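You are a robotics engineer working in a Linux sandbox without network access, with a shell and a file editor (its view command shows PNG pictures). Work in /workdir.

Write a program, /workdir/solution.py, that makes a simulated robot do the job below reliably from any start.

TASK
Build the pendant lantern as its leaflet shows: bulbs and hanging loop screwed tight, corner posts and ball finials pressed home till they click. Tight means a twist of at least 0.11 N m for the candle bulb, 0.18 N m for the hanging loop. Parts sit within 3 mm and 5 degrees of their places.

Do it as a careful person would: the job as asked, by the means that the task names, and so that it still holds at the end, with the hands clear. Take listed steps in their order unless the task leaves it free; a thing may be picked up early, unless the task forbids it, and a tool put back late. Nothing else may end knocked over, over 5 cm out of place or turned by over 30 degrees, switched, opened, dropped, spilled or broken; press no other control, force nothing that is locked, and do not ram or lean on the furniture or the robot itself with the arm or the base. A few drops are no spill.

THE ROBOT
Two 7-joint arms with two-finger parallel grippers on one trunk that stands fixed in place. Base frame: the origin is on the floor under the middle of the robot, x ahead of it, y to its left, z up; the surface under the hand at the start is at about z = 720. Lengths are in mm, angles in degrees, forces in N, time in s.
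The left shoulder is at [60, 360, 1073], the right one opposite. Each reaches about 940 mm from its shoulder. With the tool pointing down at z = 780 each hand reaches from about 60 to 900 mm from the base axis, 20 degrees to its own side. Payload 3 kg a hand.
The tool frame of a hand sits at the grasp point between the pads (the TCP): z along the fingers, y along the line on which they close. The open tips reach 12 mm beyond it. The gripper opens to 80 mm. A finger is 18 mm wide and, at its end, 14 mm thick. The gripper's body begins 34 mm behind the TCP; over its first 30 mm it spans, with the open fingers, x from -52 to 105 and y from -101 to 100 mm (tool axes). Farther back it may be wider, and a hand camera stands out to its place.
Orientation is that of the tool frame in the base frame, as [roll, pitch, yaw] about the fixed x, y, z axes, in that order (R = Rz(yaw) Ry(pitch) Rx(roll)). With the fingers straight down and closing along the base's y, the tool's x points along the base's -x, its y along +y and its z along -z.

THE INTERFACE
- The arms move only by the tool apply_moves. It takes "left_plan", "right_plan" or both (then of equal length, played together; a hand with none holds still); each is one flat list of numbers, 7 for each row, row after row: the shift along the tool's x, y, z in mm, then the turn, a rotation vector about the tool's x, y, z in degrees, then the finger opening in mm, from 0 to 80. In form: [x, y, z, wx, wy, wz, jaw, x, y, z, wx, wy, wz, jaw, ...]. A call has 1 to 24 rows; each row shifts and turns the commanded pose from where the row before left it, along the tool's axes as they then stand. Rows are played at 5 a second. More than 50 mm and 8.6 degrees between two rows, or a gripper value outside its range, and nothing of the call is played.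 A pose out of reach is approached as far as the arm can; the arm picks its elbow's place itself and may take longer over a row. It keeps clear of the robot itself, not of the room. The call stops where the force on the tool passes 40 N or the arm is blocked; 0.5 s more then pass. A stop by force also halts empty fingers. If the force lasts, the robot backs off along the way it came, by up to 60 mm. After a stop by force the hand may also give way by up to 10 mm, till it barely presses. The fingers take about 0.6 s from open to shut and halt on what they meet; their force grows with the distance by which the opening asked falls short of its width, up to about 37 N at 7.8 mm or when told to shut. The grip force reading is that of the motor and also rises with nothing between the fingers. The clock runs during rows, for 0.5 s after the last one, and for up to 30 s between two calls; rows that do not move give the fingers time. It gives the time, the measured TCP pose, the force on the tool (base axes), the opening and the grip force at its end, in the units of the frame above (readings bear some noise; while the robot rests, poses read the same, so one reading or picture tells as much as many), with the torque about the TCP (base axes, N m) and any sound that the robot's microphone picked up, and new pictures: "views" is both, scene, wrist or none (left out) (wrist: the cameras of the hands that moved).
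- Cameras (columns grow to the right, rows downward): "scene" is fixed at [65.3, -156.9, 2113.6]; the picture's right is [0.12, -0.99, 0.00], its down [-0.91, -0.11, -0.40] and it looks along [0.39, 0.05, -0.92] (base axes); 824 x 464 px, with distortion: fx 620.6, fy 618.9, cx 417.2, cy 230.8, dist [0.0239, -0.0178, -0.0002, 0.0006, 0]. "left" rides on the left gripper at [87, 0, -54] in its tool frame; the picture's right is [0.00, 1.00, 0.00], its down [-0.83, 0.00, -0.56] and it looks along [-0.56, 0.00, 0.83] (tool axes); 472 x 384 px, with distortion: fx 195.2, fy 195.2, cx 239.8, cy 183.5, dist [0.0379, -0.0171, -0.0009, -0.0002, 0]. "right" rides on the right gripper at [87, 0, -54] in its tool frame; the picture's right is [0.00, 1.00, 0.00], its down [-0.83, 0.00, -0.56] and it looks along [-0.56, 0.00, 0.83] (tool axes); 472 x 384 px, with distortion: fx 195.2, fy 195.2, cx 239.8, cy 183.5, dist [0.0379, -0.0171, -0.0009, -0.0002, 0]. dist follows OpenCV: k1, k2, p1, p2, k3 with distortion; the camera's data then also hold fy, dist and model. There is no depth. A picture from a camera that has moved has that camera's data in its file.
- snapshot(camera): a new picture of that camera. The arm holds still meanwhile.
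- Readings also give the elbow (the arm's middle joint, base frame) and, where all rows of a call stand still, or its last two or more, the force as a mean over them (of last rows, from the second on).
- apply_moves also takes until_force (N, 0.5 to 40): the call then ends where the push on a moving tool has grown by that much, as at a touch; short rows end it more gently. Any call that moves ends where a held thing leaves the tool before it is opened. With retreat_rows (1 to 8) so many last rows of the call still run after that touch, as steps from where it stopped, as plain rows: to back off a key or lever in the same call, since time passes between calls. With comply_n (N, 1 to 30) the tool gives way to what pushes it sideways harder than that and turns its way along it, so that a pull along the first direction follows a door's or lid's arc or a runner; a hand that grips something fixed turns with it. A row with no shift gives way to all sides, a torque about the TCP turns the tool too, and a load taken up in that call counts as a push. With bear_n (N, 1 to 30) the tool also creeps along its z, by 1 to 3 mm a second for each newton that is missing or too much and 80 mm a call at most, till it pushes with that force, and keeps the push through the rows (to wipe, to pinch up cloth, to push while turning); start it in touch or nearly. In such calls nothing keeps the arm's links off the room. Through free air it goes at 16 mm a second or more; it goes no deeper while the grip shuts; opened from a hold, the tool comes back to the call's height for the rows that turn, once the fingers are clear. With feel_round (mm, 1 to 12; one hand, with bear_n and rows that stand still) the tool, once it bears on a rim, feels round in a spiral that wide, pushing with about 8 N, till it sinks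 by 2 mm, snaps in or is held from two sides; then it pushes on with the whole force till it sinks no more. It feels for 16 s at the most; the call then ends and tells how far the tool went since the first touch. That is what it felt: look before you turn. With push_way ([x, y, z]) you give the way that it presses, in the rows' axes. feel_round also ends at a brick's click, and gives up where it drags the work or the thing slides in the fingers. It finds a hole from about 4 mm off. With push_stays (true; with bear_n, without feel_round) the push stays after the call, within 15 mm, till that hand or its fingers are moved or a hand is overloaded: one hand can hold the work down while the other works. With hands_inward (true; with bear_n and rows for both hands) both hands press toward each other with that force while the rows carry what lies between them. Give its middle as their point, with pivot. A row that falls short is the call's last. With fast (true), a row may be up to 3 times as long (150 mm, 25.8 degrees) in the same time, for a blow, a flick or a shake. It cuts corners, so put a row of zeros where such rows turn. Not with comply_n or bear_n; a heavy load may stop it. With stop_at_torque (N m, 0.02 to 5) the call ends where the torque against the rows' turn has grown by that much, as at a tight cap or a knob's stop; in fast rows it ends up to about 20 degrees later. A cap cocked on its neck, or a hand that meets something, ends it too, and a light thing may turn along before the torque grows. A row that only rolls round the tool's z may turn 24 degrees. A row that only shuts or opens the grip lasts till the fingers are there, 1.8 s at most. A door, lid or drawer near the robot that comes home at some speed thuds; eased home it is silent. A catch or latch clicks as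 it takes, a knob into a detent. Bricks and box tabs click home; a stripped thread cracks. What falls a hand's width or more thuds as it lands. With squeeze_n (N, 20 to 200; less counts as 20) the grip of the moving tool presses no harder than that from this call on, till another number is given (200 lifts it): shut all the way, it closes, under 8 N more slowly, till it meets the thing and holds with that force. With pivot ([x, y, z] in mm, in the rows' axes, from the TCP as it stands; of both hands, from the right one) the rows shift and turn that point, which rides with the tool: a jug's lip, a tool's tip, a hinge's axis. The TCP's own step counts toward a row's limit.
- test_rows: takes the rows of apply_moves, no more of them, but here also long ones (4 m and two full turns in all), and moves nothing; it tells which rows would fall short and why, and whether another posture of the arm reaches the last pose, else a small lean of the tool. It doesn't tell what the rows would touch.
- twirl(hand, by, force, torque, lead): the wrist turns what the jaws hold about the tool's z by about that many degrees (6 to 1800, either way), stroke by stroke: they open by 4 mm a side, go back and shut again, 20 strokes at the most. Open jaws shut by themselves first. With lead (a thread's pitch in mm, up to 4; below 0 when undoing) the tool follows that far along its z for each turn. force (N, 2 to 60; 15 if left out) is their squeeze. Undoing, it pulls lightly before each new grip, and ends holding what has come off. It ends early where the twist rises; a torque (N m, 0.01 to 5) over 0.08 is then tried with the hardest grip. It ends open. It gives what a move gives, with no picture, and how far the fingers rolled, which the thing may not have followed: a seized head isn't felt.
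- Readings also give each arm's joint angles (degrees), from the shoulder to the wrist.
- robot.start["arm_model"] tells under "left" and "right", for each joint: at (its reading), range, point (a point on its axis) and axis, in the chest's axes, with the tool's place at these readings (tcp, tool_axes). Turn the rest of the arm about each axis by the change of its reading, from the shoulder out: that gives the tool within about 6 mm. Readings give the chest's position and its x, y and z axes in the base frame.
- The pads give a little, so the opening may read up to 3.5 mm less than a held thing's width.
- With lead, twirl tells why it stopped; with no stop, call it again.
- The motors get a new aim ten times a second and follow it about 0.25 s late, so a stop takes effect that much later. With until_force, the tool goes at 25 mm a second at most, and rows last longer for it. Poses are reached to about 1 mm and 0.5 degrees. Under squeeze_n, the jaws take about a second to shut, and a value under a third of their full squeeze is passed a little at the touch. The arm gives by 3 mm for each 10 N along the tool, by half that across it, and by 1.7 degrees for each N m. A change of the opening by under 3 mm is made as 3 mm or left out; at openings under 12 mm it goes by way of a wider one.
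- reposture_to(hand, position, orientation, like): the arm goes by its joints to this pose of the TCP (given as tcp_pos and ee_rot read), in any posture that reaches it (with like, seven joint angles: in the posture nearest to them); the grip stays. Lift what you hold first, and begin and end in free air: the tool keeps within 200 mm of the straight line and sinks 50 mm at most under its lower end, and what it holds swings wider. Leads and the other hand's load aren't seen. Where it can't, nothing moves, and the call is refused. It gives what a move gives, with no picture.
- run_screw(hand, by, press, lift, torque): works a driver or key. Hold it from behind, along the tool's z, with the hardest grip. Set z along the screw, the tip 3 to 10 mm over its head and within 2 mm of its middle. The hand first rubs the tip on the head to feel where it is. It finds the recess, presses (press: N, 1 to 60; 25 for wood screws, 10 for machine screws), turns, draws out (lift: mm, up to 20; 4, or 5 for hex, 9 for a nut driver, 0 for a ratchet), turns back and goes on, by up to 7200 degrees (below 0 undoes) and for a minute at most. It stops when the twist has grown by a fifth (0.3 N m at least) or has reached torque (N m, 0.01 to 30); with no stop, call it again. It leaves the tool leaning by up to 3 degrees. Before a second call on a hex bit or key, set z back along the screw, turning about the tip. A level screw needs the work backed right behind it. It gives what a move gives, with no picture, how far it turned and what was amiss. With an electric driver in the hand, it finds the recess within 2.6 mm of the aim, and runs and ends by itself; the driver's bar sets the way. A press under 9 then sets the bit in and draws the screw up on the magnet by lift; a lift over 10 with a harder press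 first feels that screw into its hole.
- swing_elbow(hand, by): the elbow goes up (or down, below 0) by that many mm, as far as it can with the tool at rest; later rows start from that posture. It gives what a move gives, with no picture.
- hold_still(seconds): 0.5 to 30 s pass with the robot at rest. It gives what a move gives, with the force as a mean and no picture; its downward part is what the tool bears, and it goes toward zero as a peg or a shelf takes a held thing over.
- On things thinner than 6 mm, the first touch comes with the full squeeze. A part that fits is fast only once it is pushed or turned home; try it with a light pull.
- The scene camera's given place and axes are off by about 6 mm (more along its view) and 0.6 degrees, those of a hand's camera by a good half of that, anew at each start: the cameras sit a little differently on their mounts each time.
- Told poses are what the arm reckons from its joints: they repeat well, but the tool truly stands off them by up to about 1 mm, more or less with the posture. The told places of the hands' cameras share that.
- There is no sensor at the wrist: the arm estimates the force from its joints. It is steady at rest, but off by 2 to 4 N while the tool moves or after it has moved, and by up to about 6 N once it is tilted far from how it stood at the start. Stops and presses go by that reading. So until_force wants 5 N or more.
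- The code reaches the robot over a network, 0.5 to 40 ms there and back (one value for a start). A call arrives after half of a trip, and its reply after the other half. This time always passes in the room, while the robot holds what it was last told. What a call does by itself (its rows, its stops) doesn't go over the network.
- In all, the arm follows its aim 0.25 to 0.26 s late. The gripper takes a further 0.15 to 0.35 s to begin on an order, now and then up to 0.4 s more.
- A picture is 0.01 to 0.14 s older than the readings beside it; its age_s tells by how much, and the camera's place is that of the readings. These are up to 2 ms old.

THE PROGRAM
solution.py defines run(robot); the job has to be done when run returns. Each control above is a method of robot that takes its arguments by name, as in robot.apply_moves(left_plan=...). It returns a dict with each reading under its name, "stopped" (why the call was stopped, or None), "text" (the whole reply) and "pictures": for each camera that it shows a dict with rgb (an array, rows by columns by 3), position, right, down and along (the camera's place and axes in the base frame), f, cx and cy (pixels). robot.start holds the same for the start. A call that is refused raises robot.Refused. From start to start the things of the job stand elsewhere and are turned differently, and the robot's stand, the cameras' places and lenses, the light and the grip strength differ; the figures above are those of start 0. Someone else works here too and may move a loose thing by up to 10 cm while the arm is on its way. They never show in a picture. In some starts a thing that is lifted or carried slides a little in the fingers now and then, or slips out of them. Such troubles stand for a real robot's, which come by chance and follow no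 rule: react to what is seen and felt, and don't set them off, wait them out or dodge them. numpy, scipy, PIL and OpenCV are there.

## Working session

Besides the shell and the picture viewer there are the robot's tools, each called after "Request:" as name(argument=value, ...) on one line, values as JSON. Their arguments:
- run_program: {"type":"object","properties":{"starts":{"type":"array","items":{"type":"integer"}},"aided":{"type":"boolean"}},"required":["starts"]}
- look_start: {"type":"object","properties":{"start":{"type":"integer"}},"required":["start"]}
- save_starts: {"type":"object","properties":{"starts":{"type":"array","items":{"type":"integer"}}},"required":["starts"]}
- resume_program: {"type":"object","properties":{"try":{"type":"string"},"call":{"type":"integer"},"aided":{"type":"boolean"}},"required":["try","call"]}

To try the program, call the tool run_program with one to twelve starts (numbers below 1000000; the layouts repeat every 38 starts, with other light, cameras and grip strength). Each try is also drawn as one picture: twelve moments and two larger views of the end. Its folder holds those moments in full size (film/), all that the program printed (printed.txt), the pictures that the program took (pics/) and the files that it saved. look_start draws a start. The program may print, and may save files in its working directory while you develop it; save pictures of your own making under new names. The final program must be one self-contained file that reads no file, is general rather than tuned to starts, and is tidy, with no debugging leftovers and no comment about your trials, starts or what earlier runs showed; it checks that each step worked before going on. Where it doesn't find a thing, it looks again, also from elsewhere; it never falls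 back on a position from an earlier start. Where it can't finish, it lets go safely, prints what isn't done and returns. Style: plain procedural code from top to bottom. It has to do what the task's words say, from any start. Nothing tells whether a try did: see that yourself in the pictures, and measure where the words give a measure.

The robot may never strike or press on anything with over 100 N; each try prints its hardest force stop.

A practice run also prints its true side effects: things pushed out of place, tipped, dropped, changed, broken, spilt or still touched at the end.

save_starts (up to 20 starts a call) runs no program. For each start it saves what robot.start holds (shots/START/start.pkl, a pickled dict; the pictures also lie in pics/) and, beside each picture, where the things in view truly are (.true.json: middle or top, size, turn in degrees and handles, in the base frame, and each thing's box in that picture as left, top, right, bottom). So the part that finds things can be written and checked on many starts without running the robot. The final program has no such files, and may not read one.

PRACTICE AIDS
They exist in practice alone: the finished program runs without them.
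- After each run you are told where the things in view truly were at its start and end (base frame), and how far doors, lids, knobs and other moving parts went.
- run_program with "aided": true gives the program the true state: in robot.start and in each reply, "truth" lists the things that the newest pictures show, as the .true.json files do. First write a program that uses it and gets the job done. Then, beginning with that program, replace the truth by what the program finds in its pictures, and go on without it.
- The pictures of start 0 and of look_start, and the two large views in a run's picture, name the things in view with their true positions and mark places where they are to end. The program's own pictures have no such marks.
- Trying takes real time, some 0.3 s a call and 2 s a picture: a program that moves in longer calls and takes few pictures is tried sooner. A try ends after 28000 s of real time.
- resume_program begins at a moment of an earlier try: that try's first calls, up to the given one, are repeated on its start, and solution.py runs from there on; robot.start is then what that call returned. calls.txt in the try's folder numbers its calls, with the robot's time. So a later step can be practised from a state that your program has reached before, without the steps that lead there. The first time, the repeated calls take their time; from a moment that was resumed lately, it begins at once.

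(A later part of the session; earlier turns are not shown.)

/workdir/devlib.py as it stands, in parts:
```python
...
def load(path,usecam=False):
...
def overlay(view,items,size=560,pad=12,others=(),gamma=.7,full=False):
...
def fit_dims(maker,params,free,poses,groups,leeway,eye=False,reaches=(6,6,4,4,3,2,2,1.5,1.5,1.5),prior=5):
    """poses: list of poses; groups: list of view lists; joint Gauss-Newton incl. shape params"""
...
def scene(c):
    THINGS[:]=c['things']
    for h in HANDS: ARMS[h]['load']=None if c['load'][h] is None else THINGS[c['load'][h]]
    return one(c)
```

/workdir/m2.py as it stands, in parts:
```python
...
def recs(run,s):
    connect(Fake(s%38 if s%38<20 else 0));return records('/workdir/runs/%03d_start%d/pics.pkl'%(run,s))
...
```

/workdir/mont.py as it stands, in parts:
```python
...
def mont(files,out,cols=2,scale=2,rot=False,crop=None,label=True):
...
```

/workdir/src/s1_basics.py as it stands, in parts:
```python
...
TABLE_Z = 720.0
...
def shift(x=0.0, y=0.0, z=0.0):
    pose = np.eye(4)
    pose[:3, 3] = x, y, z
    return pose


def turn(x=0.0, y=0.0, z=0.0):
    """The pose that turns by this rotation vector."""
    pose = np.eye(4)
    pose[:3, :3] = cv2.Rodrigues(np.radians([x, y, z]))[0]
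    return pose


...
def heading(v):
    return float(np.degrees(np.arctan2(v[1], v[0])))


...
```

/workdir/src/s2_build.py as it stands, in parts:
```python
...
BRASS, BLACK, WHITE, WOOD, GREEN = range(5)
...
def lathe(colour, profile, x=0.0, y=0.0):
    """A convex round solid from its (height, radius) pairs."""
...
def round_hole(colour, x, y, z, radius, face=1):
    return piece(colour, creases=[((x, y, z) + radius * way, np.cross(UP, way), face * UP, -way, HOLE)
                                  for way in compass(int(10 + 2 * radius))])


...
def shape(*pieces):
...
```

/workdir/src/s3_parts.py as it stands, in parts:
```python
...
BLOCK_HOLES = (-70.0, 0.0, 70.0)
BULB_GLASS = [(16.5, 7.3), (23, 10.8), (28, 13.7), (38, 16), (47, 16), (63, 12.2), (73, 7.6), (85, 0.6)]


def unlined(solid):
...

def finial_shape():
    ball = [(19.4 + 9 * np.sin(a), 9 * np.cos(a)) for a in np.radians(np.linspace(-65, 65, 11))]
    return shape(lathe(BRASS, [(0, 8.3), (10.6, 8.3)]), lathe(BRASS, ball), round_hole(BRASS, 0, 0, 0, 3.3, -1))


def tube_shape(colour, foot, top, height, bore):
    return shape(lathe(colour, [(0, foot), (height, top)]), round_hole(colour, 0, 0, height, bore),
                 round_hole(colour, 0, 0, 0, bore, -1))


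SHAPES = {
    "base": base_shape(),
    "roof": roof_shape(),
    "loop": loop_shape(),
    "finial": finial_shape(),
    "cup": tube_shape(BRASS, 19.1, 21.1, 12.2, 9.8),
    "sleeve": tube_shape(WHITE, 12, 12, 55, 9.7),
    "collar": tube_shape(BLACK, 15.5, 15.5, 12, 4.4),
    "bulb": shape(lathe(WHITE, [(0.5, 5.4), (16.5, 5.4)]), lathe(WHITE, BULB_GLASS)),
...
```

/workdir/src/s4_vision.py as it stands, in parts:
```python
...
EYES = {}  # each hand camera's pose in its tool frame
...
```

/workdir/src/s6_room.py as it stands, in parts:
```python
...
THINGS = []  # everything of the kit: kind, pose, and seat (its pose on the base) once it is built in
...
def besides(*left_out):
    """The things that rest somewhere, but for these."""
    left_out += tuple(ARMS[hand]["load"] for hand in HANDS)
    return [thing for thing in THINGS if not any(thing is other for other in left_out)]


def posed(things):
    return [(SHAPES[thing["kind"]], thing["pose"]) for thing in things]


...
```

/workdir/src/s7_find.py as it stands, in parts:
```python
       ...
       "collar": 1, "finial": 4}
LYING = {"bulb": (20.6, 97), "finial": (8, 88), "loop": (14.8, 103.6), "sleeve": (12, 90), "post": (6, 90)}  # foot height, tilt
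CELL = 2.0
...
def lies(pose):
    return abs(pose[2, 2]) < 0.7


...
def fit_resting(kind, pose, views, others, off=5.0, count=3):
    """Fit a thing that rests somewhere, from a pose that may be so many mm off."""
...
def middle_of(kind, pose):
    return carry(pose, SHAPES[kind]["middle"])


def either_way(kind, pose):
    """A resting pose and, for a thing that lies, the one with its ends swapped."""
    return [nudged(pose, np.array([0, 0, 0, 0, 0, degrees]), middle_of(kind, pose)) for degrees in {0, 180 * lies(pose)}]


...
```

View /workdir/start0/pics/000_scene.png

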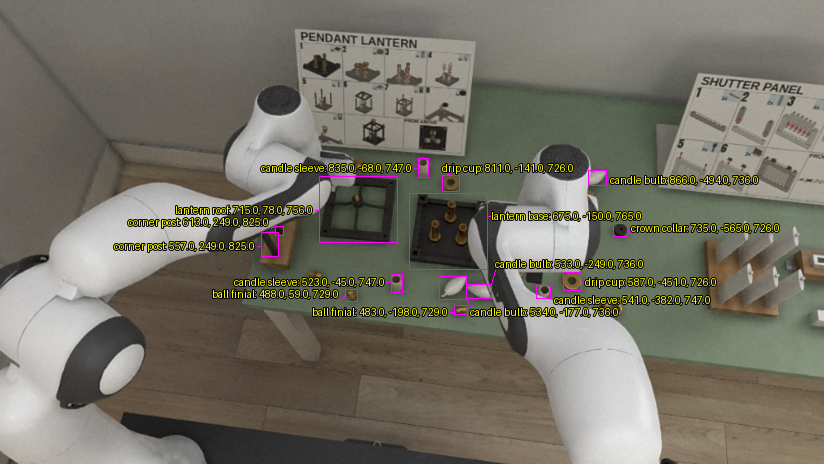

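```bash
cd /workdir && cat > f30.py <<'E'
exec(open('m2.py').read())
ims=[]
for s in (4,6,11,13):
    R=recs(29,s)
    for r in R:
        if r['who'][-1]=='take':
            v=scene(r)
            near=min(THINGS,key=lambda t:np.linalg.norm(middle_of(t['kind'],t['pose'])[:2]-v['tool'][:2,3]))
            if near['kind'] in('collar','finial'):
                p,a=fit_resting(near['kind'],near['pose'],[v],posed(besides(near)),4)
                if near['kind']=='collar' or len([1 for i in ims if i[0]=='finial' and i[1]==s])<2:
                    ims.append((near['kind'],s,overlay(v,[(SHAPES[near['kind']],p)],size=330,pad=8,gamma=.5)))
ims.sort(key=lambda i:i[0])
mont([i[2] for i in ims],'v/a.png',cols=4,scale=1)
E
python3 f30.py; python3 - <<'E'
import json,glob
seen=set()
for f in glob.glob('/workdir/shots/[0-5]/pics/*.true.json'):
    for t in json.load(open(f))['things']:
        k=(t['name'],tuple(t['size']))
        if k not in seen: seen.add(k);print(k)
E
```

```text
('lantern base', (170.0, 170.0, 90.0))
('drip cup', (40.0, 40.0, 12.0))
('candle sleeve', (24.0, 24.0, 55.0))
('lantern roof', (170.0, 170.0, 72.0))
('crown collar', (31.0, 31.0, 12.0))
('candle bulb', (32.0, 32.0, 85.0))
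('corner post', (12.0, 12.0, 195.0))
('ball finial', (18.0, 18.0, 28.0))
```

View /workdir/v/a.png

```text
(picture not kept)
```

```bash
cd /workdir && cat > f31.py <<'E'
exec(open('m2.py').read())
def collar(r0,r1,h,b): return shape(lathe(BLACK,[(0,r0),(h,r1)]),round_hole(BLACK,0,0,h,b),round_hole(BLACK,0,0,0,b,-1))
def finial(rf,hf,r1,r2,r3,r4,r5,top,b):
    return shape(lathe(BRASS,[(0,rf),(hf,rf)]),lathe(BRASS,[(11.5,r1),(15.5,r2),(20,r3),(24.5,r4),(top,r5)]),round_hole(BRASS,0,0,0,b,-1))
D={'collar':([],[]),'finial':([],[])}
for s in (3,4,5,6,11,12,13,14):
    R=recs(29,s)
    for r in R:
        if r['who'][-1]=='take':
            v=scene(r)
            near=min(THINGS,key=lambda t:np.linalg.norm(middle_of(t['kind'],t['pose'])[:2]-v['tool'][:2,3]))
            k=near['kind']
            if k in D:
                p,a=max((fit_resting(k,q,[v],posed(besides(near)),4) for q in either_way(k,near['pose'])),key=lambda x:x[1])
                # bake calibration into the view
                v=dict(v);name='%s%d'%(v['hand'],s);EYES[name]=EYES[v['hand']];v['hand']=name
                if a>.6: D[k][0].append(p);D[k][1].append([v])
import io,contextlib
def quiet(*a,**k):
    f=io.StringIO()
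    with contextlib.redirect_stdout(f): r=fit_dims(*a,**k)
    print(f.getvalue().split('\n')[0]);return r
print({k:len(D[k][0]) for k in D})
quiet(collar,dict(r0=15,r1=15.5,h=12,b=4.4),['r0','r1','b'],*D['collar'],[3,3,0,0,0,0],reaches=(3,2,2,1.5,1.5))
quiet(collar,dict(r0=15,r1=15.5,h=12,b=4.4),['r0','r1','b','h'],*D['collar'],[3,3,0,0,0,0],reaches=(3,2,2,1.5,1.5))
P,V=D['finial']
P=[shift(*p[:2,3],TABLE_Z+7.8)@turn(z=heading(p[:3,2]))@turn(y=86)@turn(z=90) if lies(p) else p for p in P]
quiet(finial,dict(rf=8.1,hf=10.4,r1=5.5,r2=8.2,r3=8.9,r4=7.1,r5=3.8,top=28,b=3.3),['rf','r1','r2','r3','r4','r5','top','b'],P,V,[3,3,0,0,0,5],reaches=(3,2,2,1.5,1.5),prior=1)
E
python3 f31.py
```

```text
{'collar': 8, 'finial': 58}
med|res| 0.125 agree 0.96 {'r0': '14.93±0.07', 'r1': '15.41±0.05', 'b': '4.40±0.05'}
med|res| 0.092 agree 0.95 {'r0': '15.23±0.11', 'r1': '15.51±0.05', 'b': '4.43±0.05', 'h': '11.33±0.19'}
med|res| 0.248 agree 0.88 {'rf': '8.17±0.02', 'r1': '6.29±0.25', 'r2': '8.20±0.07', 'r3': '8.68±0.06', 'r4': '7.50±0.07', 'r5': '3.96±0.14', 'top': '28.11±0.11', 'b': '2.99±0.05'}
```

```bash
cd /workdir && python3 - <<'E'
import re
p='src/s3_parts.py';s=open(p).read()
a=s.index('def finial_shape');b=s.index('def tube_shape')
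s=s[:a]+s[b:]
s=s.replace('''    "finial": finial_shape(),
''','''    "finial": shape(lathe(BRASS, [(0, 8.15), (10.4, 8.15)]), lathe(BRASS, FINIAL_BALL), round_hole(BRASS, 0, 0, 0, 3.1, -1)),
''').replace('tube_shape(BLACK, 15.5, 15.5, 12, 4.4)','tube_shape(BLACK, 15.1, 15.45, 11.6, 4.4)')
s=s.replace('''(85, 0.6)]
''','''(85, 0.6)]
FINIAL_BALL = [(11, 5.2), (13, 7), (16, 8.4), (19, 8.8), (22, 8.4), (25, 7), (26.5, 5.8), (28, 4)]
''')
open(p,'w').write(s)
p='src/s7_find.py';s=open(p).read()
s=s.replace('"finial": (8, 88)','"finial": (7.8, 86)')
open(p,'w').write(s)
E
cat > f32.py <<'E'
exec(open('m2.py').read())
out=[]
for s in (3,4,5,6,11,12,13,14):
    R=recs(29,s)
    for r in R:
        if r['who'][-1]=='take':
            v=scene(r)
            near=min(THINGS,key=lambda t:np.linalg.norm(middle_of(t['kind'],t['pose'])[:2]-v['tool'][:2,3]))
            k=near['kind']
            if k in('finial','loop') and lies(near['pose']):
                p=near['pose']
                if k=='finial': p=shift(*p[:2,3],TABLE_Z+7.8)@turn(z=heading(p[:3,2]))@turn(y=86)@turn(z=90)
                F=[fit_resting(k,q,[v],posed(besides(near)),4) for q in either_way(k,p)]
                m=middle_of(k,p);t=[t for t in r['truth'] or [] if k in t['name'] and np.linalg.norm(t['centre']-m)<12]
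                out.append('%d#%d %s %.2f/%.2f dir %.0f %s'%(s,r['tag'],k[0],F[0][1],F[1][1],heading(F[0][0][:3,2]),[(round(x['yaw'])) for x in t]))
                if t: last=t[0]
print(' | '.join(out));print(last)
E
python3 f32.py; grep -h "squeeze_n" runs/029_start11/trace.txt | awk '{for(i=1;i<=NF;i++) if($i=="w") print $(i+1), $(i+2)}' | awk '$2>10 || $1<4' | sort -n | tr '\n' ';' | cut -c1-900; grep -h "left the tool" runs/029*/trace.txt | sed 's/  */ /g' | cut -c1-260
```

```text
4#216 f 0.97/0.75 dir 51 [150] | 4#247 f 0.89/0.71 dir -57 [] | 4#279 f 0.78/0.49 dir -133 [-31] | 4#291 f 0.90/0.53 dir 75 [173] | 4#294 f 0.88/0.58 dir 73 [173] | 4#324 f 0.48/0.85 dir 175 [] | 4#327 f 0.92/0.50 dir -8 [] | 4#342 f 0.87/0.48 dir 126 [] | 4#417 l 0.68/0.11 dir -4 [] | 5#212 f 0.89/0.40 dir -161 [] | 6#219 f 0.71/0.89 dir 5 [] | 6#223 f 0.93/0.43 dir -176 [] | 6#326 f 0.91/0.41 dir -177 [] | 6#431 f 0.81/0.44 dir -179 [] | 6#533 f 0.79/0.41 dir -178 [] | 6#563 f 0.46/0.83 dir -105 [176] | 6#566 f 0.97/0.73 dir 2 [101] | 6#676 f 0.95/0.71 dir 2 [101] | 6#781 f 0.95/0.79 dir 3 [102] | 6#900 f 0.93/0.65 dir 1 [100] | 6#930 f 0.95/0.74 dir 154 [] | 6#1035 f 0.90/0.67 dir 153 [] | 6#1141 f 0.98/0.73 dir 152 [] | 6#1171 f 0.77/0.46 dir 76 [176] | 6#1325 l 0.75/0.18 dir 178 [] | 6#1337 l 0.74/0.13 dir 175 [] | 11#74 f 0.36/0.95 dir -129 [] | 11#93 l 0.74/0.20 dir 55 [] | 11#338 f 0.85/0.48 dir 149 [-111] | 11#368 f 0.98/0.50 dir -155 [-56] | 11#428 f 0.84/0.57 dir 72 [] | 11#479 f 0.92/0.44 dir 82 [] | 11#508 f 1.00/0.57 dir 61 [] | 11#511 f 1.00/0.57 dir 60 [] | 11#525 f 0.97/0.61 dir -29 [] | 11#579 f 0.91/0.58 dir 161 [] | 11#591 f 0.36/0.73 dir -112 [] | 11#594 f 0.70/0.90 dir 108 [] | 11#597 f 0.98/0.63 dir -73 [] | 11#699 f 0.92/0.68 dir -72 [] | 12#232 f 0.90/0.64 dir 83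 [-177] | 12#262 f 0.79/0.51 dir 127 [] | 12#365 f 0.83/0.49 dir 126 [] | 12#467 f 0.90/0.46 dir 125 [] | 12#495 f 0.64/0.34 dir 160 [-97] | 12#636 f 0.80/0.41 dir 159 [-100] | 12#676 f 0.57/0.81 dir 46 [] | 12#680 f 0.85/0.47 dir -131 [] | 12#737 l 0.66/0.12 dir -7 [] | 13#233 f 0.85/0.69 dir 42 [] | 13#266 f 0.92/0.77 dir 167 [-100] | 13#297 f 0.83/0.42 dir -72 [] | 13#327 f 0.51/0.95 dir -157 [123] | 13#330 f 0.95/0.54 dir 23 [123] | 13#389 l 0.72/0.09 dir -72 [] | 14#73 f 0.86/0.50 dir -152 [] | 14#245 f 0.82/0.55 dir 162 [] | 14#280 f 0.84/0.60 dir -121 [-21] | 14#382 f 0.85/0.56 dir -120 [-21] | 14#482 f 0.84/0.54 dir -121 [-21] | 14#509 f 0.94/0.52 dir 134 [-125] | 14#642 f 0.94/0.45 dir 134 [-127] | 14#756 f 0.96/0.48 dir 132 [-128] | 14#885 f 0.90/0.42 dir 131 [-129]
{'name': 'ball finial', 'centre': [566.0, 109.0, 729.0], 'size': [18.0, 18.0, 28.0], 'yaw': -129.0, 'tilt': 86, 'foot_top_z': [716.0, 742.0]}
12.1 26.7;12.1 26.8;12.1 26.9;12.1 27.1;16.5 26.6;16.5 26.9;16.5 27.3;16.7 26.8;16.7 26.9;16.9 26.5;16.9 26.8;16.9 27.0;27.7 27.2;28.2 27.0;29.9 27.0;30.1 26.6;34.1 26.9;
#99 t211 r 24 [ 867.2 -119.6 807.2] [202.1 29. -0.2] F [-0.5 1.4 -0.1] w 0.0 21.0 q [ -13 79 51 61 -70 36 -158] stopped in row 4 (right hand): the held thing left the tool; the commanded pose is now the measured one 
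SETBACK stopped in row 4 (right hand): the held thing left the tool; the commanded pose is now the measured one ['build', 'clear_ahead', 'transfer', 'set_down', 'travel']
#433 t709 l 6 [524.7 323.1 781.4] [-108.7 32.1 0.1] F [-0.3 0.1 -1.1] w 0.0 20.8 q [ 10 23 -1 137 -69 34 -36] stopped in row 6 (left hand): the held thing left the tool; the commanded pose is now the measured one 
SETBACK stopped in row 6 (left hand): the held thing left the tool; the commanded pose is now the measured one ['build', 'build_in', 'bring', 'transfer', 'rise', 'move']
#533 t884 l 24 [532.9 116.6 913.6] [-64.1 -42. -0.3] F [-2.3 0.8 0.3] w 0.0 20.2 q [ 1 9 26 138 92 21 -124] stopped in row 16 (left hand): the held thing left the tool; the commanded pose is now the measured one {'heard': 'thud'}
SETBACK stopped in row 16 (left hand): the held thing left the tool; the commanded pose is now the measured one ['build', 'build_in', 'bring', 'transfer', 'insert', 'check_load', 'travel']
#167 t246 l 24 [536.4 158.8 951.5] [-3.3 -0.2 0.2] F [-0.4 -1.5 0. ] w 0.0 33.9 q [ 15 4 8 133 -1 43 20] stopped in row 16 (left hand): the held thing left the tool; the commanded pose is now the measured one 
SETBACK stopped in row 16 (left hand): the held thing left the tool; the commanded pose is now the measured one ['build', 'build_in', 'bring', 'transfer', 'insert', 'check_load', 'travel']
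```

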